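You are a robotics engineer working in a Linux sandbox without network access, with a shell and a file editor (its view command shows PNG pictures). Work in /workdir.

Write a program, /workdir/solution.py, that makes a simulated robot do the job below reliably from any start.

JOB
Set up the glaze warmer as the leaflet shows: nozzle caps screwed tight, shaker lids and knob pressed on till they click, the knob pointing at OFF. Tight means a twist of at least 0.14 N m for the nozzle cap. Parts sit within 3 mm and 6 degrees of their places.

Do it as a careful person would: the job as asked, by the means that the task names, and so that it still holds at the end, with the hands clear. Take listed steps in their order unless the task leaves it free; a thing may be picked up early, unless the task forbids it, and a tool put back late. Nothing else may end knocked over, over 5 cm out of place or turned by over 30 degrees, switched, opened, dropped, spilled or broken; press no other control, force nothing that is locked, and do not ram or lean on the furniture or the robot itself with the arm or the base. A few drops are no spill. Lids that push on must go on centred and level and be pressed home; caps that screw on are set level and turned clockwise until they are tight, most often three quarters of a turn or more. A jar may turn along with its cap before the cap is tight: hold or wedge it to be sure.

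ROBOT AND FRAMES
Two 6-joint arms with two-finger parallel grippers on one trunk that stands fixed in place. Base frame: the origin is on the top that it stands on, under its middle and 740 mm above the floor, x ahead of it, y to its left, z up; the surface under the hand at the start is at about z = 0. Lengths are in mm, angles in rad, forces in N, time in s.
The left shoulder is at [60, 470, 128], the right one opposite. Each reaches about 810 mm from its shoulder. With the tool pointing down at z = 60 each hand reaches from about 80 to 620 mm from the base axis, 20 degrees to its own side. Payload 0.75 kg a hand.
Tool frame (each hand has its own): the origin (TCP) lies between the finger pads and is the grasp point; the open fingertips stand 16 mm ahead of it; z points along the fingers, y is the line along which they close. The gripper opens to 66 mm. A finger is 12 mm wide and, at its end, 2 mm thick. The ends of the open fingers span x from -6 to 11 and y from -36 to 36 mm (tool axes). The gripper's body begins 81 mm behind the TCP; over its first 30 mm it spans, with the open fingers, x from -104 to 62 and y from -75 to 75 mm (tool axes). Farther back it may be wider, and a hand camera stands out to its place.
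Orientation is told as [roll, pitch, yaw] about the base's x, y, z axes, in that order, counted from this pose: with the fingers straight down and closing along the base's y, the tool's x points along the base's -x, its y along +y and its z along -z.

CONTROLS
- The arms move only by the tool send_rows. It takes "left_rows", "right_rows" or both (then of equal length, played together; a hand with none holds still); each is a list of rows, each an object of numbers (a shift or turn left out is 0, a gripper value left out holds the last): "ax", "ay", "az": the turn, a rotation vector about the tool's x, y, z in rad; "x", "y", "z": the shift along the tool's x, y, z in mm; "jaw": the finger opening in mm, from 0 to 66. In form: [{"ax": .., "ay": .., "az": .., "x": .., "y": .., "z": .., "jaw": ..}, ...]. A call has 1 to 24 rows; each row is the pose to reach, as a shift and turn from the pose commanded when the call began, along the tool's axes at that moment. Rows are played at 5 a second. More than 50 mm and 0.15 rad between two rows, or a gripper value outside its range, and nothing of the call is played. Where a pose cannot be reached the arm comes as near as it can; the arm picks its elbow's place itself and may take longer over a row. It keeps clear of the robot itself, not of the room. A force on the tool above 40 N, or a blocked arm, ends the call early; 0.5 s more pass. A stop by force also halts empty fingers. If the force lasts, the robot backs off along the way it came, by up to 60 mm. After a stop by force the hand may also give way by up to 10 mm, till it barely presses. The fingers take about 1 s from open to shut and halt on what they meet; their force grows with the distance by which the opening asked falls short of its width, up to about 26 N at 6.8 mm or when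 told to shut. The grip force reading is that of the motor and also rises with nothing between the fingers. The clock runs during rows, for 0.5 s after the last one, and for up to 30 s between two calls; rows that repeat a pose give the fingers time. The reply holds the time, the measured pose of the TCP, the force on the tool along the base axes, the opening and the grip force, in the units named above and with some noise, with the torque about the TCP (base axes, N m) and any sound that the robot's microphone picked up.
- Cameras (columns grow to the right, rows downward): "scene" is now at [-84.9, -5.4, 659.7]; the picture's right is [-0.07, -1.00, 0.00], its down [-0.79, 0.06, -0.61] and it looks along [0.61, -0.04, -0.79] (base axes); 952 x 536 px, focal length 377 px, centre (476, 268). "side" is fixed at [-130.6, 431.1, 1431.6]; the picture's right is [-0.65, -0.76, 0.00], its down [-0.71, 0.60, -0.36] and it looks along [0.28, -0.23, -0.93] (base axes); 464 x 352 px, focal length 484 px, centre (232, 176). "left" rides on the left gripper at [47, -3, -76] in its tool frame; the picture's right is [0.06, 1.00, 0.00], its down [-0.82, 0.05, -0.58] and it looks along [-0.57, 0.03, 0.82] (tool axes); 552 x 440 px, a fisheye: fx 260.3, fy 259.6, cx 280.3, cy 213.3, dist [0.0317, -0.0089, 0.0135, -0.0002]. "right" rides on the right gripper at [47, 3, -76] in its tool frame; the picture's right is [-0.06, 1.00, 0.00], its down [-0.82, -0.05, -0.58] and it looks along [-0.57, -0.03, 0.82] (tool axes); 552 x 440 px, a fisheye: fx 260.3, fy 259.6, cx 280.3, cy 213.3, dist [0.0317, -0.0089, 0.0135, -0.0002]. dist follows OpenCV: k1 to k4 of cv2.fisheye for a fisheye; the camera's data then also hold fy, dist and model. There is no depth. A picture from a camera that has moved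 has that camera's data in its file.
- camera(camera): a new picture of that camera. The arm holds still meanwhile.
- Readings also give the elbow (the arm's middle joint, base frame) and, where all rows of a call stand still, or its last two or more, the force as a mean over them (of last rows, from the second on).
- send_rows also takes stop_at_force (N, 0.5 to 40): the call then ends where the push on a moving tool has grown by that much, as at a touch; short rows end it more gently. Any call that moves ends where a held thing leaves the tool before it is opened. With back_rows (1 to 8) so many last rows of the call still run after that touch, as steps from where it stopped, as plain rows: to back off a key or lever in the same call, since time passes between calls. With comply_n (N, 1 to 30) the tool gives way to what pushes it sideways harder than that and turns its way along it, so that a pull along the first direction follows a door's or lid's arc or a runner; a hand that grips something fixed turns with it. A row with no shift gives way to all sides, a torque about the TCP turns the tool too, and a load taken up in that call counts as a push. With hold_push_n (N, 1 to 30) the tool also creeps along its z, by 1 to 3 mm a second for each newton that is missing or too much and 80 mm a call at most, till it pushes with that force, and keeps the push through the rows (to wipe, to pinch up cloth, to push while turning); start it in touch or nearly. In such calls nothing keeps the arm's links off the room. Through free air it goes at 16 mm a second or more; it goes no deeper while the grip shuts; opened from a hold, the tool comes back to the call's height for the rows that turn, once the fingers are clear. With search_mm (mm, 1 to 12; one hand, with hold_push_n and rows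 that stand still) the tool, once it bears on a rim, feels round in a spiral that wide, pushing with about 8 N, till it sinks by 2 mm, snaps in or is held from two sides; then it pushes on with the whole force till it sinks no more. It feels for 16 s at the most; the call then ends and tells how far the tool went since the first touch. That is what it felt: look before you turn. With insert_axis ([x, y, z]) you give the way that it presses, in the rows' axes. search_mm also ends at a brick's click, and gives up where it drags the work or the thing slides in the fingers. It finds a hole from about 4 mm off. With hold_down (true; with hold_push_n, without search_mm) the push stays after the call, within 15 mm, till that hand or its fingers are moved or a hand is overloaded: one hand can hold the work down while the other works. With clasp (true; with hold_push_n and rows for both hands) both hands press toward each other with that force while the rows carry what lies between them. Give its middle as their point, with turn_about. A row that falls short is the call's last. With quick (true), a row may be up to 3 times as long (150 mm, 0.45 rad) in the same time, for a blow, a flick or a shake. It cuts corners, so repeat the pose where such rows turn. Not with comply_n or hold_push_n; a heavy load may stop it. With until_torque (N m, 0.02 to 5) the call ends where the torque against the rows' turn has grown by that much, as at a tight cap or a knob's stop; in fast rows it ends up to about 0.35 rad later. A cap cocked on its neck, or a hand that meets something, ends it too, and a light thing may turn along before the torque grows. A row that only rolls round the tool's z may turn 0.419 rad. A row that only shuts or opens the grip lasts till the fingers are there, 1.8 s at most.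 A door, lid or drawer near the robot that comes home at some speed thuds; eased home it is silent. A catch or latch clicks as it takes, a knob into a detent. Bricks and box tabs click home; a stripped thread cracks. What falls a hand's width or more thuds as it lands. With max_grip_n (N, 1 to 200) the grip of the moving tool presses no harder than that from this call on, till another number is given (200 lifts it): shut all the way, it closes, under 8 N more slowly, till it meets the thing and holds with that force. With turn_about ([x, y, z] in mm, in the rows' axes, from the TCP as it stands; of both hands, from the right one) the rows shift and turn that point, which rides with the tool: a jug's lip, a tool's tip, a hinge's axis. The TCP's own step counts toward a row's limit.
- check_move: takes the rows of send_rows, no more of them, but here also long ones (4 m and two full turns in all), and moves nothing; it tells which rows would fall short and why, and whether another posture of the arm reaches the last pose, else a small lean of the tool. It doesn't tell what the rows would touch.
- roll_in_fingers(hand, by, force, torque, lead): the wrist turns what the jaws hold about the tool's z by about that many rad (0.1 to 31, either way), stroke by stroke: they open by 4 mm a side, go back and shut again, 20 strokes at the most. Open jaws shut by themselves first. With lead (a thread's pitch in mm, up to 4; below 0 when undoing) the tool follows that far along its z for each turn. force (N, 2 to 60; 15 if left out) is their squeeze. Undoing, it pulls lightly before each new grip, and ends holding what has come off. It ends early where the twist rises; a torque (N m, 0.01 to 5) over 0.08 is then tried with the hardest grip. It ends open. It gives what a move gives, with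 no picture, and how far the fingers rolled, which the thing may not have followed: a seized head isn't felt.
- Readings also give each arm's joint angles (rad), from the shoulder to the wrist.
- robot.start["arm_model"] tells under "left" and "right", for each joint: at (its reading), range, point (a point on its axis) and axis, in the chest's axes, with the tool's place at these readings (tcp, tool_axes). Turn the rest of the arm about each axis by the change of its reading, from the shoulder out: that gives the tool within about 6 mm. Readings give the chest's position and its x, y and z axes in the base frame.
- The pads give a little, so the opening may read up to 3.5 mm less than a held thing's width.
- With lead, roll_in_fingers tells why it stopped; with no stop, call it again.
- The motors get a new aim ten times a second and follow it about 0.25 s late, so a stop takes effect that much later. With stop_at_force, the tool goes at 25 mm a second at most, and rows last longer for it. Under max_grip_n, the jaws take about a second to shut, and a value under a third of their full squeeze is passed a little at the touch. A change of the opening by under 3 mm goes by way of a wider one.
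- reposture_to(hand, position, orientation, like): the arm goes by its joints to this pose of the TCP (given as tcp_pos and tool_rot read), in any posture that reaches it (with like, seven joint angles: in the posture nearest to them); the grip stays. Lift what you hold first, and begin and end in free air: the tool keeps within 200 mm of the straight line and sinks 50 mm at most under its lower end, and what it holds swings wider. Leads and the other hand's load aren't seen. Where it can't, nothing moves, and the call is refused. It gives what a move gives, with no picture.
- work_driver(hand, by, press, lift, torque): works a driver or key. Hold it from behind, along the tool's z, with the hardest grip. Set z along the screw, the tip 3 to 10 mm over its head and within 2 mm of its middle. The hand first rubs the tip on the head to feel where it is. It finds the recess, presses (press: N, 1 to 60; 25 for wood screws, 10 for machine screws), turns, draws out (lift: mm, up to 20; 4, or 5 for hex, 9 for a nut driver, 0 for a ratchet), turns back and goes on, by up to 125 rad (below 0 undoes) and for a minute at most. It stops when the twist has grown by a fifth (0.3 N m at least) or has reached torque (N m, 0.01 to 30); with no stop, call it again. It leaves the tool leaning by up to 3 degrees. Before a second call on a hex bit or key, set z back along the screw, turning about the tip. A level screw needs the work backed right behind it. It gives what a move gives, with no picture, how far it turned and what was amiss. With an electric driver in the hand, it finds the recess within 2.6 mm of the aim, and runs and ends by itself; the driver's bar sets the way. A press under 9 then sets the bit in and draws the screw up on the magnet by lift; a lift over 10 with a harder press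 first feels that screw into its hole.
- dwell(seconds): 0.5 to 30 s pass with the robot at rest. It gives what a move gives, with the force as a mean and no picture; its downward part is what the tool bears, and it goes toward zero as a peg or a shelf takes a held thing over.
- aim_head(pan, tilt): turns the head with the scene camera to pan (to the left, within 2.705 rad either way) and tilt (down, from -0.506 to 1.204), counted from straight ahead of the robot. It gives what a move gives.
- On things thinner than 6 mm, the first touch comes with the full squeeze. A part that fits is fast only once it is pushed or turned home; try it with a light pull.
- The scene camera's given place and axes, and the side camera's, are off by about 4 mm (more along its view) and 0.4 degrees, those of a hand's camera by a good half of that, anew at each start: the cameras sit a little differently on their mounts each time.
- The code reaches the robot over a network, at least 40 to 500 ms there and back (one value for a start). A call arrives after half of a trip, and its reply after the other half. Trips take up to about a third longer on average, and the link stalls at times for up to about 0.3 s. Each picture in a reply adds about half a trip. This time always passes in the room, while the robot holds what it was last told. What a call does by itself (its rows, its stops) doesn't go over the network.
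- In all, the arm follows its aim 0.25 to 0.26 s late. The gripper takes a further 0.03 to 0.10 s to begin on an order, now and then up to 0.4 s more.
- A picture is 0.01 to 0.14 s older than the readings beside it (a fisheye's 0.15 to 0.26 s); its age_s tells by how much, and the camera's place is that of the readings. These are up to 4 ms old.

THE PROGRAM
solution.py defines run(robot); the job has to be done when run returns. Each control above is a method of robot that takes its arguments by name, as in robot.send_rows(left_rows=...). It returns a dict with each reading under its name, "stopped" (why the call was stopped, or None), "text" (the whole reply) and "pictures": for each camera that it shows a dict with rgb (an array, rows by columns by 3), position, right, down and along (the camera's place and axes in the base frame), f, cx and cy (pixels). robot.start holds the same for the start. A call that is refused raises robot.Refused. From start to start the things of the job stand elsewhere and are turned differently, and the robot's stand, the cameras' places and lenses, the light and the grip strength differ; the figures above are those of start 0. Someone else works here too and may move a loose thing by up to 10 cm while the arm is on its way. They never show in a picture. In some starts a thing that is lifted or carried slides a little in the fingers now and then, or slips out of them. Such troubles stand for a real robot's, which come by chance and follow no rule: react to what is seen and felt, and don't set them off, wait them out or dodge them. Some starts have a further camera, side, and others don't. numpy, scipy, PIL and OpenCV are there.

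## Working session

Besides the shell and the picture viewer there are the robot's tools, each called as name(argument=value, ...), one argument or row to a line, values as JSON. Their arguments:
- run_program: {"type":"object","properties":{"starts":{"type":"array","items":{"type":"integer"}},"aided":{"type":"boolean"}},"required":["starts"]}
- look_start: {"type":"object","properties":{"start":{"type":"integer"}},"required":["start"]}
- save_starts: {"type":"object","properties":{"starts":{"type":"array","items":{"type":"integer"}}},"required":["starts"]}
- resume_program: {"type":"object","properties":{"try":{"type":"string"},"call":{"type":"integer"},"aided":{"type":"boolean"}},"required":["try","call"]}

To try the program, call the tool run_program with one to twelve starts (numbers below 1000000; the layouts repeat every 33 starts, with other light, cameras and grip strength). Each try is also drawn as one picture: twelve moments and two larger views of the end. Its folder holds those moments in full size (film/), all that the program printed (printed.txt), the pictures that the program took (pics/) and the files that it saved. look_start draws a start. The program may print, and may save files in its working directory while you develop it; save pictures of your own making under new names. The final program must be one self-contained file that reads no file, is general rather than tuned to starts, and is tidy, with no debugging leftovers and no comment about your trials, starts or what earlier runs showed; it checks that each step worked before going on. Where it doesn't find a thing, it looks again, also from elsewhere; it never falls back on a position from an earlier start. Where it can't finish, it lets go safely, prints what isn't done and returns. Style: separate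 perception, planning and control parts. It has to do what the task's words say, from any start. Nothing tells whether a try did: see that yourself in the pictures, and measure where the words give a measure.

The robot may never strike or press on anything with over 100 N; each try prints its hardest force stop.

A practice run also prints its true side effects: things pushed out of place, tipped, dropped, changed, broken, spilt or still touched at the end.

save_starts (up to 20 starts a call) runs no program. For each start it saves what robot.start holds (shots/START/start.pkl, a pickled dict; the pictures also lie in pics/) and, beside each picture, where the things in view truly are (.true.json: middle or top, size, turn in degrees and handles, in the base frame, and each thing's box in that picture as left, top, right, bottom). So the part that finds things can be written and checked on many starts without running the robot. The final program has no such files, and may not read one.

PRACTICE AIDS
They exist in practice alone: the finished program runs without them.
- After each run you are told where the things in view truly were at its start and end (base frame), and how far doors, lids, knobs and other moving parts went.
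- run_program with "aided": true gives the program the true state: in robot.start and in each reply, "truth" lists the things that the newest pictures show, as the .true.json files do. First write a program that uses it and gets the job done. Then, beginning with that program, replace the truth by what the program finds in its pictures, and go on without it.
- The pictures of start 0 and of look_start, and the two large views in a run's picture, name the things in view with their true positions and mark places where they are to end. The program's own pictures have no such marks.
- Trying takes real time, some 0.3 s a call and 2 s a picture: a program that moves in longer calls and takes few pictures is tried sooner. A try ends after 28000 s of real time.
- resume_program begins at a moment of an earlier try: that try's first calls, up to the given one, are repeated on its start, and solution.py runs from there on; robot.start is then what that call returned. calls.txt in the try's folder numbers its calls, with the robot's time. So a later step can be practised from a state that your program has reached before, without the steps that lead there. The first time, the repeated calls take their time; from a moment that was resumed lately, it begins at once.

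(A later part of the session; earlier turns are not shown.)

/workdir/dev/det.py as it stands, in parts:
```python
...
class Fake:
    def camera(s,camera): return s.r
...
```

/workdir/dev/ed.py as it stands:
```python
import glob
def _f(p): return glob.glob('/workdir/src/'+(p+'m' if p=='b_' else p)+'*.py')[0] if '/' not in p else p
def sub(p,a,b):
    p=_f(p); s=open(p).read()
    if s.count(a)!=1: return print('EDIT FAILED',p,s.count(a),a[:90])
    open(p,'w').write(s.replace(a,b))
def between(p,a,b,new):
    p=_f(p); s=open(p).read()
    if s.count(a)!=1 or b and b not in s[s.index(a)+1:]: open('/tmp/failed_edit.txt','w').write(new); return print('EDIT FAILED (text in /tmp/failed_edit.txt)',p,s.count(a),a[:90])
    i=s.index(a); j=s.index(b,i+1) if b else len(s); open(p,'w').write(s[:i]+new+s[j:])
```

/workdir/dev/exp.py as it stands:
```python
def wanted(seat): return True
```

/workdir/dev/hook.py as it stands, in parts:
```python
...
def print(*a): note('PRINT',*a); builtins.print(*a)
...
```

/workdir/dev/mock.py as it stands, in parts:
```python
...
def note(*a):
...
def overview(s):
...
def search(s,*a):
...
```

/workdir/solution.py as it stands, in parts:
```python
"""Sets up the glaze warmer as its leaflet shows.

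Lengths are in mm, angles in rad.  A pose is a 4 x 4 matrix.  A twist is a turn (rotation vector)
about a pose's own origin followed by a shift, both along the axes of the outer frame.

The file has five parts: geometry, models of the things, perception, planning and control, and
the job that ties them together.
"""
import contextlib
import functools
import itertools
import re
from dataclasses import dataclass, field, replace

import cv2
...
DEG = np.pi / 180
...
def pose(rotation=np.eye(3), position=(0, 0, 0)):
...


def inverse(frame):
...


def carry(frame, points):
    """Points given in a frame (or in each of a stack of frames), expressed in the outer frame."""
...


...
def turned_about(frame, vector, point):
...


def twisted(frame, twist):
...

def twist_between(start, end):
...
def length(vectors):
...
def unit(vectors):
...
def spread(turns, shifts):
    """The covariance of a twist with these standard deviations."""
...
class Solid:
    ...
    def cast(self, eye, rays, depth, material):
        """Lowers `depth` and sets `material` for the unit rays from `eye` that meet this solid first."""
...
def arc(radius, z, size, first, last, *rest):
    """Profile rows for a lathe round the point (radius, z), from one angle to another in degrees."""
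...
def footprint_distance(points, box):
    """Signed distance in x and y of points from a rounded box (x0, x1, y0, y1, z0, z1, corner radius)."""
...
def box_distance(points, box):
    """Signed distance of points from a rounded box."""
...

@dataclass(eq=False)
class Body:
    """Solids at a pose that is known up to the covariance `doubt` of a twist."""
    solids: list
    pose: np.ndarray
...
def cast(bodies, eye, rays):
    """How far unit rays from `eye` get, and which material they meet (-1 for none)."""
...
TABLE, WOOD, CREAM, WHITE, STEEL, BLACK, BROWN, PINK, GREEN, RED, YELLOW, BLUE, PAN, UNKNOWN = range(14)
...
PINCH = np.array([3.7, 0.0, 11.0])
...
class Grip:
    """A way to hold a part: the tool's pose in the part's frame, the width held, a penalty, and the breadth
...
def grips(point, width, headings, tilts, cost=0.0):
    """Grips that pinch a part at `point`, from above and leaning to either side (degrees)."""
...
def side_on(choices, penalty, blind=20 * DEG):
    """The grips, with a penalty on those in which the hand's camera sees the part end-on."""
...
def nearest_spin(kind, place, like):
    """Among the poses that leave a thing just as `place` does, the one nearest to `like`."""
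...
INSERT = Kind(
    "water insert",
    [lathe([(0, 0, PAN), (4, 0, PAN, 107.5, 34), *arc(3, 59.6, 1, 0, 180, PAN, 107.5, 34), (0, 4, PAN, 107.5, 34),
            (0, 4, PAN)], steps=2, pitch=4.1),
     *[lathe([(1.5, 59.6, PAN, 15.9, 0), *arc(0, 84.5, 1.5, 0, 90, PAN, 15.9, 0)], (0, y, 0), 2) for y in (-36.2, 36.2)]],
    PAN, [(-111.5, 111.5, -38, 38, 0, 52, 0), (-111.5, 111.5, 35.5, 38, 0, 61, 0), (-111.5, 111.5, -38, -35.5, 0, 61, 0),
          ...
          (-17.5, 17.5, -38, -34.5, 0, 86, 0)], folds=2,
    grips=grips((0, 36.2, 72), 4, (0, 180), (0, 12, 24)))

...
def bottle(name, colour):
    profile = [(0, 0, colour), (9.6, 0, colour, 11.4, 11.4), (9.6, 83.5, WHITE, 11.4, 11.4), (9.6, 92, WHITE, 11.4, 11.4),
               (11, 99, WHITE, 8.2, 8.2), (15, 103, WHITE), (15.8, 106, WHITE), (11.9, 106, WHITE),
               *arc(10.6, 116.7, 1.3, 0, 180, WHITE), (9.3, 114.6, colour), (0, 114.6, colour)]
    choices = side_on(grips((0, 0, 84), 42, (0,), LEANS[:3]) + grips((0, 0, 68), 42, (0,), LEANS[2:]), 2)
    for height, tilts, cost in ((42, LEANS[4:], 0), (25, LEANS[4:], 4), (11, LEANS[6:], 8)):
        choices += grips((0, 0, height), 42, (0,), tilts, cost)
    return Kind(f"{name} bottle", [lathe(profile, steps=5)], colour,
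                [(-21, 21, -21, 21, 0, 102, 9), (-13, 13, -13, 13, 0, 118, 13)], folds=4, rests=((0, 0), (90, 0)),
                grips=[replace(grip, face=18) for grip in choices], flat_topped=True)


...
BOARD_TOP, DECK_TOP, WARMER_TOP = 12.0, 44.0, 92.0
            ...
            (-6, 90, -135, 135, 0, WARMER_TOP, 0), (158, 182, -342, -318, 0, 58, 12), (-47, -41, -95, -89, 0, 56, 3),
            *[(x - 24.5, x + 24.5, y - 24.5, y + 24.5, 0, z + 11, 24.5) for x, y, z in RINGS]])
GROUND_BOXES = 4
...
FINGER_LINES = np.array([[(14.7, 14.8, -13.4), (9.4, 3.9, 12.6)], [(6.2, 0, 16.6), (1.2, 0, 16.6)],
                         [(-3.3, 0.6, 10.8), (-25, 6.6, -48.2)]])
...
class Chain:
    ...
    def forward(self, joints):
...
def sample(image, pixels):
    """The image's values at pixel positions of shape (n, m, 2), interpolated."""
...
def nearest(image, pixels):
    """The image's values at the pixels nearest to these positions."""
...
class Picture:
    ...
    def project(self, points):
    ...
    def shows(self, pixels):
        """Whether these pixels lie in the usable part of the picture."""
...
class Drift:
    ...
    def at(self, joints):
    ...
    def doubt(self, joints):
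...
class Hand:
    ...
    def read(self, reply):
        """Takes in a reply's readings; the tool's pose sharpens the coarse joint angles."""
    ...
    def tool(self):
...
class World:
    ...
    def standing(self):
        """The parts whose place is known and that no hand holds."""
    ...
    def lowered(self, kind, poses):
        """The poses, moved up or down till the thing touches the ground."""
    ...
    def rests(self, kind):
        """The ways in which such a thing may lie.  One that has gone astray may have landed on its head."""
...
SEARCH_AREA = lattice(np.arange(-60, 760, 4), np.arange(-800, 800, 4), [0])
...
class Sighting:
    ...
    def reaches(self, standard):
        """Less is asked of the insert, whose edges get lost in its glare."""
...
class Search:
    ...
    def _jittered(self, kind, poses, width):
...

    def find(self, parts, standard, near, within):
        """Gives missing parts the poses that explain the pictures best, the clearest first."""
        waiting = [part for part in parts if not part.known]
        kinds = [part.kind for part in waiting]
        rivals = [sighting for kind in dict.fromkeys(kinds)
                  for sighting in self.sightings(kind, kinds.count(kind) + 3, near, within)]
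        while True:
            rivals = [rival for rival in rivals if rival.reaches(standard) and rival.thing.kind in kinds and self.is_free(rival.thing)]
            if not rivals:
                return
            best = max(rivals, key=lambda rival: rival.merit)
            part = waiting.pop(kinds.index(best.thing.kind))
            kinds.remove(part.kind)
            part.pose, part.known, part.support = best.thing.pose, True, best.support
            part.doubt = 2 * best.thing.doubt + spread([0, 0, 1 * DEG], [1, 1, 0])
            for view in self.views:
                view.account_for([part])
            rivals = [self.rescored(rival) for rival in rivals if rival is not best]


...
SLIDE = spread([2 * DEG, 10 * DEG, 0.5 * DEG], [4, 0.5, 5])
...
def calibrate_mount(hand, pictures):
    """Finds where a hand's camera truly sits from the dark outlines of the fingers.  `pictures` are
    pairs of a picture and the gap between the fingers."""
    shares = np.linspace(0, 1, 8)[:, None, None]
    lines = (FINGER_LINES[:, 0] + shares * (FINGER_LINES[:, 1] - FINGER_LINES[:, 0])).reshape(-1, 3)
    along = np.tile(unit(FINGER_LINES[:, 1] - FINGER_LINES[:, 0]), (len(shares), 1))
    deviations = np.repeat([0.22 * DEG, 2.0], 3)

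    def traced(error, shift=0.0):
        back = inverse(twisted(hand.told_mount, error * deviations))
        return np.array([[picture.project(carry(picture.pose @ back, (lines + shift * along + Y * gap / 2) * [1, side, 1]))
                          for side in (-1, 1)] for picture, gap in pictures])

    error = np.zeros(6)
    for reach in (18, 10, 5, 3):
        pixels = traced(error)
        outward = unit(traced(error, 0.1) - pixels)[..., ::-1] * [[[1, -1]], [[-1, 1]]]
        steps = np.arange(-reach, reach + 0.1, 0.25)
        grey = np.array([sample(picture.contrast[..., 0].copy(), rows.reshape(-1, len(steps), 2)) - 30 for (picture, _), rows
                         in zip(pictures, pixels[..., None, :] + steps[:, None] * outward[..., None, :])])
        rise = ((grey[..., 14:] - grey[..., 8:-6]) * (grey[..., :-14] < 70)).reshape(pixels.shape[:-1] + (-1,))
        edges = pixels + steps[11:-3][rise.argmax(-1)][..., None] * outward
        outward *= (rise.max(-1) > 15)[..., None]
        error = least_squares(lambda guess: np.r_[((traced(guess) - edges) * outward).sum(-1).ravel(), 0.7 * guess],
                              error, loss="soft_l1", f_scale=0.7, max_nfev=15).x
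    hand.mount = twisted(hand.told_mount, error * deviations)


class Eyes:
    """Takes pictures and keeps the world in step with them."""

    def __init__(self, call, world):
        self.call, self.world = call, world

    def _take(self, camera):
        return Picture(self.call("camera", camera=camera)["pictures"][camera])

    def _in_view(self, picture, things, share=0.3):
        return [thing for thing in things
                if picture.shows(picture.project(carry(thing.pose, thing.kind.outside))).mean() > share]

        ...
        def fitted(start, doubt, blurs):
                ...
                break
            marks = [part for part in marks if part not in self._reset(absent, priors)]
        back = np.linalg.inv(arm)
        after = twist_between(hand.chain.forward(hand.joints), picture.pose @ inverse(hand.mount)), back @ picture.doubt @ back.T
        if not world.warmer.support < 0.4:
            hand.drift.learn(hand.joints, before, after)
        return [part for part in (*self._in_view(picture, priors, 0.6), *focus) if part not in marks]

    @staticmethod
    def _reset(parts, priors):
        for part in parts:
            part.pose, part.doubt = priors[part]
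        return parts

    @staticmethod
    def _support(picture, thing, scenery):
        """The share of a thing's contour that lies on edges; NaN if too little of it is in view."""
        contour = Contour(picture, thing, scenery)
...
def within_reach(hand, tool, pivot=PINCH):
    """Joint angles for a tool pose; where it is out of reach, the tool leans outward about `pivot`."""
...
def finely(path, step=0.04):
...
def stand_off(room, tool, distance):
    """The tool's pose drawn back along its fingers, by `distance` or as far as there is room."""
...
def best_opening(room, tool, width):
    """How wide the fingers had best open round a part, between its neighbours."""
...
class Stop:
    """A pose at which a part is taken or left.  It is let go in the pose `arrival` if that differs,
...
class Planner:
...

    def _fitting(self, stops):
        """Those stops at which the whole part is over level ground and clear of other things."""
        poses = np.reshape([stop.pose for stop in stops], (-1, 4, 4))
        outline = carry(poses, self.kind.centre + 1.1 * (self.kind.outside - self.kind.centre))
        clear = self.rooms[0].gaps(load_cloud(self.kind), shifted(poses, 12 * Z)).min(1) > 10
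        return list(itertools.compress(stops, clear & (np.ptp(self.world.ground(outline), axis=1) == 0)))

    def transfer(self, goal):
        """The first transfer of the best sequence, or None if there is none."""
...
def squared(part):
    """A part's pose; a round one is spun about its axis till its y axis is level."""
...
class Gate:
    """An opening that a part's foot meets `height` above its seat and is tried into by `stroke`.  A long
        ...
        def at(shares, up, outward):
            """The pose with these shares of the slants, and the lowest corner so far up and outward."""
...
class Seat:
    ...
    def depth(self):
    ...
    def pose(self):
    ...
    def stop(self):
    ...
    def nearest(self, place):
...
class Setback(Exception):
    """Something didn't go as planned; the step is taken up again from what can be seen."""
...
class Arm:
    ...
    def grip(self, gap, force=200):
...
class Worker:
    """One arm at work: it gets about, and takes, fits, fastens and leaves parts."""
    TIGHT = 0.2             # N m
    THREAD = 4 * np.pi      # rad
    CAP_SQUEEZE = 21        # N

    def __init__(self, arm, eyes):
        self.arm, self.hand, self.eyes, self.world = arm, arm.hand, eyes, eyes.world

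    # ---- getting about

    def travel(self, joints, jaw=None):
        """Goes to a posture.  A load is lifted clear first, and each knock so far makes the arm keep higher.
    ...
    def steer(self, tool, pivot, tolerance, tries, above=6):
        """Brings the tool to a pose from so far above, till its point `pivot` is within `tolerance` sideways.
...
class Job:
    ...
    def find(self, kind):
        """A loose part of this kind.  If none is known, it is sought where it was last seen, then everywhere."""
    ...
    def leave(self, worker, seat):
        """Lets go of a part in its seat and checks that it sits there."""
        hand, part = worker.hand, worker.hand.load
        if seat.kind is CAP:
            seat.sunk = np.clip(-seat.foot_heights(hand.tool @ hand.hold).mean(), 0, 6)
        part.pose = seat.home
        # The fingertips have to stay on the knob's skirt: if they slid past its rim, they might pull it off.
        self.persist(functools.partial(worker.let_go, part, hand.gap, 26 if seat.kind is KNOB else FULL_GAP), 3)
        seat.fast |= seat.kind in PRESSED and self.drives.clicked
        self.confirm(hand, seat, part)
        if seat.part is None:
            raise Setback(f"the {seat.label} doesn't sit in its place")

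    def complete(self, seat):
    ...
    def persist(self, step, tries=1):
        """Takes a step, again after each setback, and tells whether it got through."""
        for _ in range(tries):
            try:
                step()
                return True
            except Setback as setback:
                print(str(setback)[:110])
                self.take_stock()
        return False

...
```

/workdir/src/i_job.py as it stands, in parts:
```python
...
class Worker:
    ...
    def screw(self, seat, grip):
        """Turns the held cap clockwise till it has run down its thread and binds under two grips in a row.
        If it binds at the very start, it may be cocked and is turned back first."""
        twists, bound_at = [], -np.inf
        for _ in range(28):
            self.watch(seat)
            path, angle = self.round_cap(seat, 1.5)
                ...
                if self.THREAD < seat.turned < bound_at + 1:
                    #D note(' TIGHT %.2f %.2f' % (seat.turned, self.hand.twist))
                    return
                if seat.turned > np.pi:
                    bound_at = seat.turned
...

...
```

```bash
cd /workdir && awk 'length>120 && $0 !~ /^ *#D /{print FILENAME":"FNR":"$0}' src/*.py | sed 's|src/||'; cat dev/make.py; ls src; tail -5 src/b_colours.py | cat -A | cut -c1-60; head -3 src/b_models.py | cat -A | cut -c1-60
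```

```text
b_models.py:31:    return [replace(grip, cost=grip.cost + penalty * (grip.pose[2, :3] @ TOWARD_CAMERA > np.cos(blind))) for grip in choices]
b_models.py:73:     *[lathe([(1.5, 59.6, PAN, 15.9, 0), *arc(0, 84.5, 1.5, 0, 90, PAN, 15.9, 0)], (0, y, 0), 2) for y in (-36.2, 36.2)]],
b_models.py:74:    PAN, [(-111.5, 111.5, -38, 38, 0, 52, 0), (-111.5, 111.5, 35.5, 38, 0, 61, 0), (-111.5, 111.5, -38, -35.5, 0, 61, 0),
b_models.py:90:    profile = [(0, 0, colour), (9.6, 0, colour, 11.4, 11.4), (9.6, 83.5, WHITE, 11.4, 11.4), (9.6, 92, WHITE, 11.4, 11.4),
b_models.py:107:                rests=((0, 0), (90, 0)), grips=side_on(grips((0, 0, 36), 40, (0,), LEANS), 2) + end_to_end, flat_topped=True)
b_models.py:166:     lathe([(10, 0, WOOD, 144.7, 409.6), (10, BOARD_TOP, WOOD, 144.7, 409.6), (0, BOARD_TOP, WOOD)], (50, 0, 0), 3, 7.3),
b_models.py:168:    CREAM, [(-105, 205, -420, 420, 0, BOARD_TOP, 10), (20, 70, 190, 380, 0, 20, 0), (-90, 90, -135, 135, 0, DECK_TOP, 0),
b_models.py:180:ROOM_BOUNDS = np.array([(-2e3, 2e3, -2e3, 2e3, -500, 0, 0), (-2e3, 2e3, 617, 2e3, 0, 2e3, 0), (415, 2e3, -2e3, 2e3, 0, 2e3, 0)])
b_models.py:185:          np.array([(x, y, z) for y in (6, 25.5) for x, z in ((20, -36), (28, -47), (29, -55), (21, -82), (-17, -82), (-17, -55))])]
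b_models.py:225:        return pose(tool, end + self.HAND * tool[..., 2]), np.stack(axes, -2), np.stack([start, start, middle, end, end, end], -2)
b_models.py:241:        lean = np.arccos(reach[..., 2] / span) - np.arctan2(self.FORE * np.sin(bend), self.UPPER + self.FORE * np.cos(bend))
c_picture.py:169:        self.offsets = steps[3:-3] + peak * self.STEP * (after - before) / np.maximum(4 * here - 2 * (before + after), 1e-6)
c_picture.py:194:        return float(np.average(found, weights=self.extent * np.where(np.equal(*self.materials.T), 0.15 + 0.5 * found, 1)))
e_search.py:30:    contours = [Contour(picture, body, scenery, 150 if body.kind is WARMER else 20 + 100 // len(bodies)) for body in bodies]
e_search.py:73:        depth, materials = cast([self.body], eye, np.r_[rays, sight, unit(points + aside - eye), unit(points - aside - eye)])
e_search.py:143:        odds = PALETTE.log[nearest(self.picture.colours, beyond), contour.body.kind.colour] - nearest(self.expected, beyond)
e_search.py:152:        return pixels, row, column, inside & picture.valid[row, column] & (length(points) < self.depth[row // 2, column // 2] + 5)
e_search.py:182:        return np.maximum(colours + 0.3 * weight, 0) * (0.05 + np.maximum(edges, 0) / (weight + 50)) ** (1 + sharpness / 2)
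e_search.py:186:        under_leaflet = footprint_distance(carry(inverse(self.world.leaflet.pose), SEARCH_AREA), (0, 500, -211, 211, 0, 0, 0)) < 0
e_search.py:188:        heights = {round(self.world.lowered(kind, pose(rest, -1e4 * X))[2] @ np.r_[kind.centre, 1], -1) for rest in self.world.rests(kind)}
e_search.py:226:            crowds = np.concatenate([best, self._jittered(kind, young.reshape(-1, 4, 4), width).reshape(young.shape)], 1)
e_search.py:292:        return all(min(box_distance(carry(inverse(a.pose) @ b.pose, b.kind.outside), box).min() for box in a.kind.bounds) > -6
e_search.py:302:            rivals = [rival for rival in rivals if rival.reaches(standard) and rival.thing.kind in kinds and self.is_free(rival.thing)]
f_eyes.py:57:        return np.array([[picture.project(carry(picture.pose @ back, (lines + shift * along + Y * gap / 2) * [1, side, 1]))
f_eyes.py:65:        grey = np.array([sample(picture.contrast[..., 0].copy(), rows.reshape(-1, len(steps), 2)) - 30 for (picture, _), rows
f_eyes.py:114:            starts += [turned_about(place, 7 * DEG * axis, part.centre) for axis in about(2, np.arange(6) * np.pi / 3)[:, 0]]
f_eyes.py:188:            slid += [fitted(turned_about(expected, angle * DEG * tool[:3, 1], carry(tool, PINCH)), SLIDE / 2, (7, 4, 2.5, 1.5, 1))
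f_eyes.py:205:        before = hand.drift.at(hand.joints), leeway ** 2 * (2 * hand.drift.doubt(hand.joints) + spread(0.1 * DEG, 0.5 * leeway))
f_eyes.py:212:        priors = {part: (part.pose, part.doubt + (spread(0.1 * DEG, 0.12) if part.seated else spread([0, 0, DEG], [1, 1, 0])))
f_eyes.py:215:        needed = {part: 0.4 if part.seated or part not in focus else 0.47 if 0.6 < part.support < 0.8 else 0.56 for part in marks}
f_eyes.py:232:        after = twist_between(hand.chain.forward(hand.joints), picture.pose @ inverse(hand.mount)), back @ picture.doubt @ back.T
g_plan.py:106:    path = np.array([within_reach(hand, twisted(start, twist * k / count) @ pose(position=-PINCH)) for k in range(count + 1)])
g_plan.py:161:        legs = [finely(np.array(leg)) for leg in (up, [up[-1], *detour(up[-1], down[-1]), down[-1]], down[::-1]) if len(leg) > 1]
g_plan.py:315:                       for frame, box in self.rooms[0].obstacles if frame is not self.world.warmer.pose or box[5] > BOARD_TOP], axis=0)
g_plan.py:331:                    stops.append(Stop(self.world.lowered(kind, pose(rotation, place - rotation @ kind.centre)), cost=cost))
g_plan.py:347:        best, starts = None, [Stop(squared(self.part), cost=60 * cant ** 2, cant=cant) for cant in (0, 0.25, -0.25, 0.42, -0.42)]
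g_plan.py:361:        stops += self._fitting([Stop(self.world.lowered(self.kind, pose(rotation, place - rotation @ self.kind.centre)), cost=cost + 20)
g_plan.py:391:        chosen = Grip(inverse(self.part.pose) @ taken, self.widths[grip], spare=self.faces[grip] * abs(starts[start].cant))
g_plan.py:498:        Seat("well plate", PLATE, part[INSERT], pose(position=52 * Z), [Gate(34, 12, 0, 0.22), Gate(8.6, 9, 0.055, 0.12, True)]),
i_job.py:101:        self.travel(within_reach(self.hand, stand_off(room, tool, 65)), best_opening(room, tool, grip.width + grip.spare))
i_job.py:125:        place = nearest_spin(hand.load.kind, stop.pose if stop.arrival is None else stop.arrival, transfer.release @ hand.hold)
i_job.py:185:                there = self.steer(poses[0] @ inverse(hand.hold), hand.hold[:3, 3], tolerance, tries if last else 1, above)
i_job.py:314:            targets = np.r_[carry(self.world.warmer.pose, np.multiply([(-60, 140, 0), (140, 170, 0), (170, 400, 0)], side)),
i_job.py:324:        parts = [part for part in self.world.parts if part.kind is kind and all(seat.part is not part for seat in self.seats)]
i_job.py:484:            if seat.done and self.drives.knocks < self.KNOCKS and all(other.host is not seat.part for other in self.seats):
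import glob,re,sys,pickle,json,os
s=''.join(open(f).read() for f in sorted(glob.glob('/workdir/src/*.py')))
if sys.argv[1:]:
    if not os.path.exists('/workdir/dev/starts.txt'): open('/workdir/dev/starts.txt','w').write(repr({tuple(pickle.load(open(f'/workdir/shots/{k}/start.pkl','rb'))['left_tcp_pos']):k for k in range(40)}))
    s=s.replace('#D ','')+'\nSTARTS='+open('/workdir/dev/starts.txt').read()+open('/workdir/dev/hook.py').read()+open('/workdir/dev/exp.py').read()
else: s=re.sub(r'(?m)^ *#D .*\n','',s)
open('/workdir/solution.py','w').write(s); compile(s,'solution.py','exec'); print(len(s.split('\n')),'lines')
a_geometry.py
b_colours.py
b_models.py
c_picture.py
d_world.py
e_search.py
f_eyes.py
g_plan.py
h_control.py
i_job.py
    (PAN, 0.23, 4.60, -0.006, 0.118, 0.15, 0.068, 0.030),$
    (PAN, 0.13, 4.41, 0.212, 0.313, 0.19, 0.020, 0.035),$
    (PAN, 0.12, 4.47, 0.136, 0.206, 0.17, 0.031, 0.036),$
    (PAN, 0.08, 5.20, 0.009, 0.010, 0.36, 0.013, 0.026),$
]$
$
DOWN = np.diag([-1.0, 1.0, -1.0])$
PINCH = np.array([3.7, 0.0, 11.0])$
```

```bash
cd /workdir && cp solution.py /tmp/before_wrap.py && cat > /tmp/e3.py <<'E'
import sys; sys.path.insert(0,'/workdir/dev')
from ed import *
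def brk(p,before,after,indent):
    sub(p,before+' '+after,before+'\n'+' '*indent+after)
brk('b_','> np.cos(blind)))','for grip in choices]',12)
brk('b_','(0, y, 0), 2)','for y in (-36.2, 36.2)]],',7)
between('b_','    PAN, [(-111.5, 111.5, -38, 38, 0, 52, 0)','    grips=grips((0, 36.2, 72)','''    PAN, [(-111.5, 111.5, -38, 38, 0, 52, 0),
          (-111.5, 111.5, 35.5, 38, 0, 61, 0), (-111.5, 111.5, -38, -35.5, 0, 61, 0),
          (-111.5, -109, -38, 38, 0, 61, 0), (109, 111.5, -38, 38, 0, 61, 0),
          (-17.5, 17.5, 34.5, 38, 0, 86, 0), (-17.5, 17.5, -38, -34.5, 0, 86, 0)], folds=2,
''')
between('b_','    profile = [(0, 0, colour), (9.6, 0, colour, 11.4','    choices = side_on(grips((0, 0, 84)','''    profile = [(0, 0, colour), (9.6, 0, colour, 11.4, 11.4), (9.6, 83.5, WHITE, 11.4, 11.4),
               (9.6, 92, WHITE, 11.4, 11.4), (11, 99, WHITE, 8.2, 8.2), (15, 103, WHITE), (15.8, 106, WHITE),
               (11.9, 106, WHITE), *arc(10.6, 116.7, 1.3, 0, 180, WHITE), (9.3, 114.6, colour), (0, 114.6, colour)]
''')
brk('b_','2) + end_to_end,','flat_topped=True)',16)
brk('b_','(0, BOARD_TOP, WOOD)],','(50, 0, 0), 3, 7.3),',11)
between('b_','    CREAM, [(-105, 205, -420, 420','            *[(x - 24.5, x + 24.5','''    CREAM, [(-105, 205, -420, 420, 0, BOARD_TOP, 10), (20, 70, 190, 380, 0, 20, 0),
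            (-90, 90, -135, 135, 0, DECK_TOP, 0), (-6, 90, -135, 135, 0, WARMER_TOP, 0),
            (158, 182, -342, -318, 0, 58, 12), (-47, -41, -95, -89, 0, 56, 3),
''')
brk('b_','(-2e3, 2e3, 617, 2e3, 0, 2e3, 0),','(415, 2e3',24)
brk('b_','for y in (6, 25.5)','for x, z in ((20, -36)',20)
sub('b_','return pose(tool, end + self.HAND * tool[..., 2]), np.stack(axes, -2), np.stack([start, start, middle, end, end, end], -2)',
 'return (pose(tool, end + self.HAND * tool[..., 2]), np.stack(axes, -2),\n                np.stack([start, start, middle, end, end, end], -2))')
sub('b_','np.arccos(reach[..., 2] / span) - np.arctan2','np.arccos(reach[..., 2] / span) \\\n            - np.arctan2')
sub('c_','self.offsets = steps[3:-3] + peak','self.offsets = steps[3:-3] \\\n            + peak')
sub('c_','return float(np.average(found, weights=self.extent * np.where(np.equal(*self.materials.T), 0.15 + 0.5 * found, 1)))',
 'weights = self.extent * np.where(np.equal(*self.materials.T), 0.15 + 0.5 * found, 1)\n        return float(np.average(found, weights=weights))')
brk('e_','20 + 100 // len(bodies))','for body in bodies]',16)
sub('e_','        depth, materials = cast([self.body], eye, np.r_[rays, sight, unit(points + aside - eye), unit(points - aside - eye)])',
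 '        beside = unit(np.r_[points + aside, points - aside] - eye)\n        depth, materials = cast([self.body], eye, np.r_[rays, sight, beside])')
sub('e_','contour.body.kind.colour] - nearest(self.expected, beyond)','contour.body.kind.colour] \\\n            - nearest(self.expected, beyond)')
sub('e_','        return pixels, row, column, inside & picture.valid[row, column] & (length(points) < self.depth[row // 2, column // 2] + 5)',
 '        in_front = length(points) < self.depth[row // 2, column // 2] + 5\n        return pixels, row, column, inside & picture.valid[row, column] & in_front')
sub('e_','        return np.maximum(colours + 0.3 * weight, 0) * (0.05 + np.maximum(edges, 0) / (weight + 50)) ** (1 + sharpness / 2)',
 '        outlined = 0.05 + np.maximum(edges, 0) / (weight + 50)\n        return np.maximum(colours + 0.3 * weight, 0) * outlined ** (1 + sharpness / 2)')
sub('e_','        under_leaflet = footprint_distance(carry(inverse(self.world.leaflet.pose), SEARCH_AREA), (0, 500, -211, 211, 0, 0, 0)) < 0',
 '        from_leaflet = carry(inverse(self.world.leaflet.pose), SEARCH_AREA)\n        under_leaflet = footprint_distance(from_leaflet, (0, 500, -211, 211, 0, 0, 0)) < 0')
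brk('e_','np.r_[kind.centre, 1], -1)','for rest in self.world.rests(kind)}',19)
sub('e_','            crowds = np.concatenate([best, self._jittered(kind, young.reshape(-1, 4, 4), width).reshape(young.shape)], 1)',
 '            young = self._jittered(kind, young.reshape(-1, 4, 4), width).reshape(young.shape)\n            crowds = np.concatenate([best, young], 1)')
between('e_','        return all(min(box_distance(carry(inverse(a.pose) @ b.pose','\n    def find(self, parts','''        return all(box_distance(carry(inverse(a.pose) @ b.pose, b.kind.outside), box).min() > -6
                   for other in self.world.standing() if not other.seated
                   for a, b in ((thing, other), (other, thing)) for box in a.kind.bounds)
''')
brk('e_','rivals = [rival for rival in rivals','if rival.reaches(standard)',22)
between('f_','''        return np.array([[picture.project(carry(picture.pose @ back''','\n    error = np.zeros(6)','''        points = lines + shift * along
        return np.array([[picture.project(carry(picture.pose @ back, (points + Y * gap / 2) * [1, side, 1]))
                          for side in (-1, 1)] for picture, gap in pictures])
''')
between('f_','        grey = np.array([sample(picture.contrast[..., 0].copy()','        rise = ((grey','''        across = pixels[..., None, :] + steps[:, None] * outward[..., None, :]
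        grey = np.array([sample(picture.contrast[..., 0].copy(), rows.reshape(-1, len(steps), 2)) - 30
                         for (picture, _), rows in zip(pictures, across)])
''')
brk('f_','7 * DEG * axis, part.centre)','for axis in about',23)
sub('f_','''            slid += [fitted(turned_about(expected, angle * DEG * tool[:3, 1], carry(tool, PINCH)), SLIDE / 2, (7, 4, 2.5, 1.5, 1))
                     for angle in (-80, -60, -45, -30, -15, 15, 30, 45, 60, 80)]
''','''            swivelled = [turned_about(expected, angle * DEG * tool[:3, 1], carry(tool, PINCH))
                         for angle in (-80, -60, -45, -30, -15, 15, 30, 45, 60, 80)]
            slid += [fitted(start, SLIDE / 2, (7, 4, 2.5, 1.5, 1)) for start in swivelled]
''')
sub('f_','        before = hand.drift.at(hand.joints), leeway ** 2 * (2 * hand.drift.doubt(hand.joints) + spread(0.1 * DEG, 0.5 * leeway))',
 '        before = (hand.drift.at(hand.joints),\n                  leeway ** 2 * (2 * hand.drift.doubt(hand.joints) + spread(0.1 * DEG, 0.5 * leeway)))')
sub('f_','''        priors = {part: (part.pose, part.doubt + (spread(0.1 * DEG, 0.12) if part.seated else spread([0, 0, DEG], [1, 1, 0])))
                  for part in marks}
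''','''        creep, nudge = spread(0.1 * DEG, 0.12), spread([0, 0, DEG], [1, 1, 0])
        priors = {part: (part.pose, part.doubt + (creep if part.seated else nudge)) for part in marks}
''')
brk('f_','< 0.8 else 0.56','for part in marks}',18)
sub('f_','        after = twist_between(hand.chain.forward(hand.joints), picture.pose @ inverse(hand.mount)), back @ picture.doubt @ back.T',
 '        after = (twist_between(hand.chain.forward(hand.joints), picture.pose @ inverse(hand.mount)),\n                 back @ picture.doubt @ back.T)')
brk('g_','@ pose(position=-PINCH))','for k in range(count + 1)])',21)
sub('g_','        legs = [finely(np.array(leg)) for leg in (up, [up[-1], *detour(up[-1], down[-1]), down[-1]], down[::-1]) if len(leg) > 1]',
 '        across = [up[-1], *detour(up[-1], down[-1]), down[-1]]\n        legs = [finely(np.array(leg)) for leg in (up, across, down[::-1]) if len(leg) > 1]')
brk('g_','for frame, box in self.rooms[0].obstacles','if frame is not self.world.warmer.pose',23)
sub('g_','                    stops.append(Stop(self.world.lowered(kind, pose(rotation, place - rotation @ kind.centre)), cost=cost))',
 '                    stops.append(self._resting(rotation, place, cost))')
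sub('g_','''        stops += self._fitting([Stop(self.world.lowered(self.kind, pose(rotation, place - rotation @ self.kind.centre)), cost=cost + 20)
''','''        stops += self._fitting([self._resting(rotation, place, cost + 20)
''')
sub('g_','''    def _fitting(self, stops):
''','''    def _resting(self, rotation, place, cost):
        return Stop(self.world.lowered(self.kind, pose(rotation, place - rotation @ self.kind.centre)), cost=cost)

    def _fitting(self, stops):
''')
sub('g_','        best, starts = None, [Stop(squared(self.part), cost=60 * cant ** 2, cant=cant) for cant in (0, 0.25, -0.25, 0.42, -0.42)]',
 '        starts = [Stop(squared(self.part), cost=60 * cant ** 2, cant=cant) for cant in (0, 0.25, -0.25, 0.42, -0.42)]\n        best = None')
sub('g_','        chosen = Grip(inverse(self.part.pose) @ taken, self.widths[grip], spare=self.faces[grip] * abs(starts[start].cant))',
 '        spare = self.faces[grip] * abs(starts[start].cant)\n        chosen = Grip(inverse(self.part.pose) @ taken, self.widths[grip], spare=spare)')
brk('g_','part[INSERT], pose(position=52 * Z),','[Gate(34, 12',13)
sub('i_','        self.travel(within_reach(self.hand, stand_off(room, tool, 65)), best_opening(room, tool, grip.width + grip.spare))',
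 '        opening = best_opening(room, tool, grip.width + grip.spare)\n        self.travel(within_reach(self.hand, stand_off(room, tool, 65)), opening)')
sub('i_','        place = nearest_spin(hand.load.kind, stop.pose if stop.arrival is None else stop.arrival, transfer.release @ hand.hold)',
 '        arrival = stop.pose if stop.arrival is None else stop.arrival\n        place = nearest_spin(hand.load.kind, arrival, transfer.release @ hand.hold)')
sub('i_','                there = self.steer(poses[0] @ inverse(hand.hold), hand.hold[:3, 3], tolerance, tries if last else 1, above)',
 '                hovering = poses[0] @ inverse(hand.hold)\n                there = self.steer(hovering, hand.hold[:3, 3], tolerance, tries if last else 1, above)')
sub('i_','''            targets = np.r_[carry(self.world.warmer.pose, np.multiply([(-60, 140, 0), (140, 170, 0), (170, 400, 0)], side)),
                            np.multiply([(210, 380, 0)], side)]
''','''            by_warmer = np.multiply([(-60, 140, 0), (140, 170, 0), (170, 400, 0)], side)
            targets = np.r_[carry(self.world.warmer.pose, by_warmer), np.multiply([(210, 380, 0)], side)]
''')
brk('i_','parts = [part for part in self.world.parts','if part.kind is kind and all(',17)
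sub('i_','''            if seat.done and self.drives.knocks < self.KNOCKS and all(other.host is not seat.part for other in self.seats):
''','''            topmost = all(other.host is not seat.part for other in self.seats)
            if seat.done and topmost and self.drives.knocks < self.KNOCKS:
''')
sub('f_','''    def _in_view(self, picture, things, share=0.3):''','''    @staticmethod
    def _in_view(picture, things, share):''')
E
python3 /tmp/e3.py; grep -n "_in_view(" src/*.py; grep -n "calibrate_mount\|\.search(" src/*.py; python3 dev/make.py; python3 dev/lint.py; grep -n -B3 -A2 -Pzo '\n\n\n\n.*\n' solution.py | head -20
```

```text
src/f_eyes.py:87:    def _in_view(picture, things, share):
src/f_eyes.py:216:        marks = sorted(self._in_view(picture, plain, 0.15),
src/f_eyes.py:243:        return [part for part in (*self._in_view(picture, priors, 0.6), *focus) if part not in marks]
src/f_eyes.py:47:def calibrate_mount(hand, pictures):
src/f_eyes.py:130:            self.search([picture], [part], part.centre, 130)
src/f_eyes.py:141:                calibrate_mount(hand, [(picture, hand.gap)])
src/f_eyes.py:153:                self.search([picture], [part], part.centre, 130)
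src/i_job.py:322:        self.eyes.search(pictures, self.world.parts)
src/i_job.py:335:            self.eyes.search(pictures, parts, place, 250)
2876 lines
2876 lines; >120: 0 >130: 0
trailing ws 0 triple blanks 2
1:



# ======================================================================================
1:



# ======================================================================================

```

```bash
cd /workdir && cat > /tmp/e4.py <<'E'
import sys,re,glob; sys.path.insert(0,'/workdir/dev')
from ed import *
between('a_','"""Sets up the glaze warmer','import contextlib','''"""Sets up the glaze warmer as its leaflet shows.

The parts are found by matching models of their shapes and colours to the pictures.  The same fit tells
where a hand truly is and how its load sits in the fingers, so each part is taken and put into its seat
under the hand's camera.  A step is done once its part is seen in place and, for a lid or the knob, has
been heard to click or, for a cap, has been felt to bind.

Lengths are in mm, angles in rad.  A pose is a 4 x 4 matrix.  A twist is a turn (rotation vector)
about a pose's own origin followed by a shift, both along the axes of the outer frame.

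The file runs from geometry and the models through perception, planning and control to the job that
ties them together.
"""
''')
between('b_','DOWN = np.diag','\n\n@dataclass(eq=False)\nclass Grip','''DOWN = np.diag([-1.0, 1.0, -1.0])       # the tool's axes with the fingers straight down
PINCH = np.array([3.7, 0.0, 11.0])      # where the fingertips hold a part, in the tool's frame
TOWARD_CAMERA = unit([43, 0, -87])      # from there to the hand's camera
FULL_GAP, EMPTY_GAP = 66.0, 1.5
FISHEYE_CIRCLE = 280                    # the usable radius of a hand's picture, in pixels
GRIPPER_ROW = 405                       # below this row a hand's picture shows only the gripper
EDGE_SLOPE = 0.05                       # the relative change per pixel that makes a fair edge
''')
between('f_','def calibrate_mount(hand, pictures):','class Eyes:','''def calibrate_mount(hand, picture):
    """Finds where a hand's camera truly sits from the dark outlines of the fingers in its picture."""
    shares = np.linspace(0, 1, 8)[:, None, None]
    lines = (FINGER_LINES[:, 0] + shares * (FINGER_LINES[:, 1] - FINGER_LINES[:, 0])).reshape(-1, 3) + Y * hand.gap / 2
    along = np.tile(unit(FINGER_LINES[:, 1] - FINGER_LINES[:, 0]), (len(shares), 1))
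    deviations = np.repeat([0.22 * DEG, 2.0], 3)

    def traced(error, shift=0.0):
        tool = picture.pose @ inverse(twisted(hand.told_mount, error * deviations))
        return np.array([picture.project(carry(tool, (lines + shift * along) * [1, side, 1])) for side in (-1, 1)])

    error = np.zeros(6)
    for reach in (18, 10, 5, 3):
        pixels = traced(error)
        outward = unit(traced(error, 0.1) - pixels)[..., ::-1] * [[[1, -1]], [[-1, 1]]]
        steps = np.arange(-reach, reach + 0.1, 0.25)
        across = pixels[..., None, :] + steps[:, None] * outward[..., None, :]
        grey = sample(picture.contrast[..., 0].copy(), across.reshape(-1, len(steps), 2)) - 30
        rise = ((grey[..., 14:] - grey[..., 8:-6]) * (grey[..., :-14] < 70)).reshape(pixels.shape[:-1] + (-1,))
        edges = pixels + steps[11:-3][rise.argmax(-1)][..., None] * outward
        outward *= (rise.max(-1) > 15)[..., None]
        error = least_squares(lambda guess: np.r_[((traced(guess) - edges) * outward).sum(-1).ravel(), 0.7 * guess],
                              error, loss="soft_l1", f_scale=0.7, max_nfev=15).x
    hand.mount = twisted(hand.told_mount, error * deviations)


''')
sub('f_','calibrate_mount(hand, [(picture, hand.gap)])','calibrate_mount(hand, picture)')
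sub('f_','standard, near, within)\n        return search\n','standard, near, within)\n')
sub('i_','''                    #D note(' TIGHT %.2f %.2f' % (seat.turned, self.hand.twist))
''','''                    #D note(' TIGHT %.2f %.2f' % (seat.turned, self.hand.twist))
                    print(f"The {seat.label} binds at {self.hand.twist:.2f} N m.")
''')
sub('i_','''        if seat.part is None:
            raise Setback(f"the {seat.label} doesn't sit in its place")
''','''        if seat.part is None:
            raise Setback(f"the {seat.label} doesn't sit in its place")
''')
sub('i_','''        """Takes a step, again after each setback, and tells whether it got through."""''','''        """Takes a step, again after each setback, and tells whether it got through.  A fit or a plan that
        has nothing to go on counts as a setback too."""''')
sub('i_','''            except Setback as setback:
                print(str(setback)[:110])
''','''            except (Setback, ValueError) as setback:
                print(f"Setback: {setback}.")
''')
sub('i_','''    TIGHT = 0.2             # N m
    THREAD = 4 * np.pi      # rad
''','''    TIGHT = 0.2             # N m beyond the wrist's friction
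    THREAD = 4 * np.pi      # rad that a cap takes to run down its bottle's neck
''')
E
python3 /tmp/e4.py; python3 dev/make.py; python3 - <<'E'
s=open('/workdir/solution.py').read()
import re
for m in re.finditer('\n\n\n\n',s): print(repr(s[m.start()-60:m.end()+150]))
for m in re.finditer('[^\n=]\n\n# ====',s): print('two?',repr(s[m.start()-40:m.end()+130]))
E
```

```text
2878 lines
'eye, local_rays, depth, material)\n    return depth, material\n\n\n\n# ======================================================================================\n# Models: colours, parts, warmer and robot\n# ================'
'   item.doubt = covariance[slots[id(item)], slots[id(item)]]\n\n\n\n# ======================================================================================\n# Perception: what is known of the hands and of the table\n# ='
two? 'm scipy.spatial.transform import Rotation\n\n# ======================================================================================\n# Geometry\n# =================================='
two? 's - self.LOW, self.HIGH - joints).min(-1)\n\n# ======================================================================================\n# Perception: pictures, and fitting poses to th'
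```

```bash
cd /workdir && python3 - <<'E'
import glob
for f in sorted(glob.glob('/workdir/src/*.py')):
    s=open(f).read().strip('\n')+'\n'
    s=('\n\n' if s.startswith('# ====') else '' if s.startswith('"""') else '\n')+s
    open(f,'w').write(s)
E
python3 dev/make.py; python3 dev/lint.py; cat > /tmp/k8.py <<'E'
import runpy,pickle,numpy as np
A=runpy.run_path('/tmp/before_wrap.py'); B=runpy.run_path('/workdir/solution.py')
for k in (0,3,7):
    st=pickle.load(open(f'/workdir/shots/{k}/start.pkl','rb'))
    for n in ('left','right'):
        a,b=A['Hand'](n,st),B['Hand'](n,st)
        A['calibrate_mount'](a,[(A['Picture'](st['pictures'][n]),a.gap)]); B['calibrate_mount'](b,B['Picture'](st['pictures'][n]))
        print(k,n,abs(a.mount-b.mount).max())
    out=[]
    for M in (A,B):
        W=M['World'](st); E=M['Eyes'](lambda name,camera:st,W); p=E.overview()
        if p: E.search([p],W.parts)
        out.append(np.array([x.pose for x in W.parts]))
    print('search diff',abs(out[0]-out[1]).max(),sum(x.known for x in W.parts))
E
OMP_NUM_THREADS=1 timeout 280 python3 /tmp/k8.py; head -8 dev/mock.py | cut -c1-200
```

```text
2877 lines
2877 lines; >120: 0 >130: 0
trailing ws 0 triple blanks 0
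0 left 4.0197186064183654e-06
0 right 1.4065265316887121e-05
search diff 0.0 16
3 left 5.216811481467687e-06
3 right 3.480663331778544e-06
search diff 0.0 15
7 left 5.4714758190854695e-06
7 right 2.237554761919114e-06
search diff 0.0 16
"""kinematic dry run of the job on cached worlds: python3 dev/mock.py layout.. (V=1 for all notes)"""
import glob,sys,pickle,time,os,traceback
exec(compile(''.join(open(f).read() for f in sorted(glob.glob('/workdir/src/*.py'))).replace('#D ',''),'/workdir/solution.py','exec'))
np.set_printoptions(precision=1,suppress=True,linewidth=250,floatmode='fixed'); UN=np.r_[DEG,DEG,DEG,1,1,1]
class DEV: last=None
def wanted(s): return True
def note(*a):
    if os.environ.get('V') or a[0]=='PLAN' and (os.environ.get('P') or not isinstance(a[3],str) or float(a[4].split()[1])>6): print('%.0f'%R.t,*a)
```

```bash
cd /workdir && (OMP_NUM_THREADS=1 timeout 480 python3 -u dev/mock.py 1 5 > /tmp/m3.txt 2>&1 & sleep 4; OMP_NUM_THREADS=1 timeout 480 python3 -u dev/mock.py 12 19 > /tmp/m4.txt 2>&1; wait; diff /tmp/m1.txt /tmp/m3.txt | cut -c1-150; diff /tmp/m2.txt /tmp/m4.txt | cut -c1-150); python3 dev/make.py; python3 dev/lint.py; tail -5 solution.py; rm -rf /tmp/src_018; cp -r src /tmp/src_018; md5sum solution.py
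```

```text
2a3,5
> The cap of the chocolate bottle binds at 0.41 N m.
> The cap of the strawberry bottle binds at 0.47 N m.
> The cap of the pandan bottle binds at 0.36 N m.
6c9
< sim 1141 calls 421 pics 191 cpu 50
---
> sim 1141 calls 421 pics 191 cpu 53
8a12
> The cap of the chocolate bottle binds at 0.42 N m.
9a14,15
> The cap of the strawberry bottle binds at 0.42 N m.
> The cap of the pandan bottle binds at 0.38 N m.
17c23
< sim 1178 calls 432 pics 192 cpu 82
---
> sim 1178 calls 432 pics 192 cpu 73
3a4
> The cap of the chocolate bottle binds at 0.42 N m.
4a6,7
> The cap of the strawberry bottle binds at 0.42 N m.
> The cap of the pandan bottle binds at 0.38 N m.
9c12
< sim 1150 calls 419 pics 188 cpu 101
---
> sim 1150 calls 419 pics 188 cpu 94
11a15,17
> The cap of the chocolate bottle binds at 0.36 N m.
> The cap of the strawberry bottle binds at 0.45 N m.
> The cap of the pandan bottle binds at 0.38 N m.
17,18c23,24
< sim 1142 calls 423 pics 191 cpu 59
< peak MB 190
---
> sim 1142 calls 423 pics 191 cpu 61
> peak MB 191
2877 lines
2877 lines; >120: 0 >130: 0
trailing ws 0 triple blanks 0
        print("Not done: " + ", ".join(undone) if undone else "The glaze warmer is set up.")


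def run(robot):
    Job(robot).run()
5aa4b6207c9994f6b2044352844a31b8  solution.py
```

```bash
cd /workdir; cp solution.py /tmp/final_018.py
```

```text
(no output)
```

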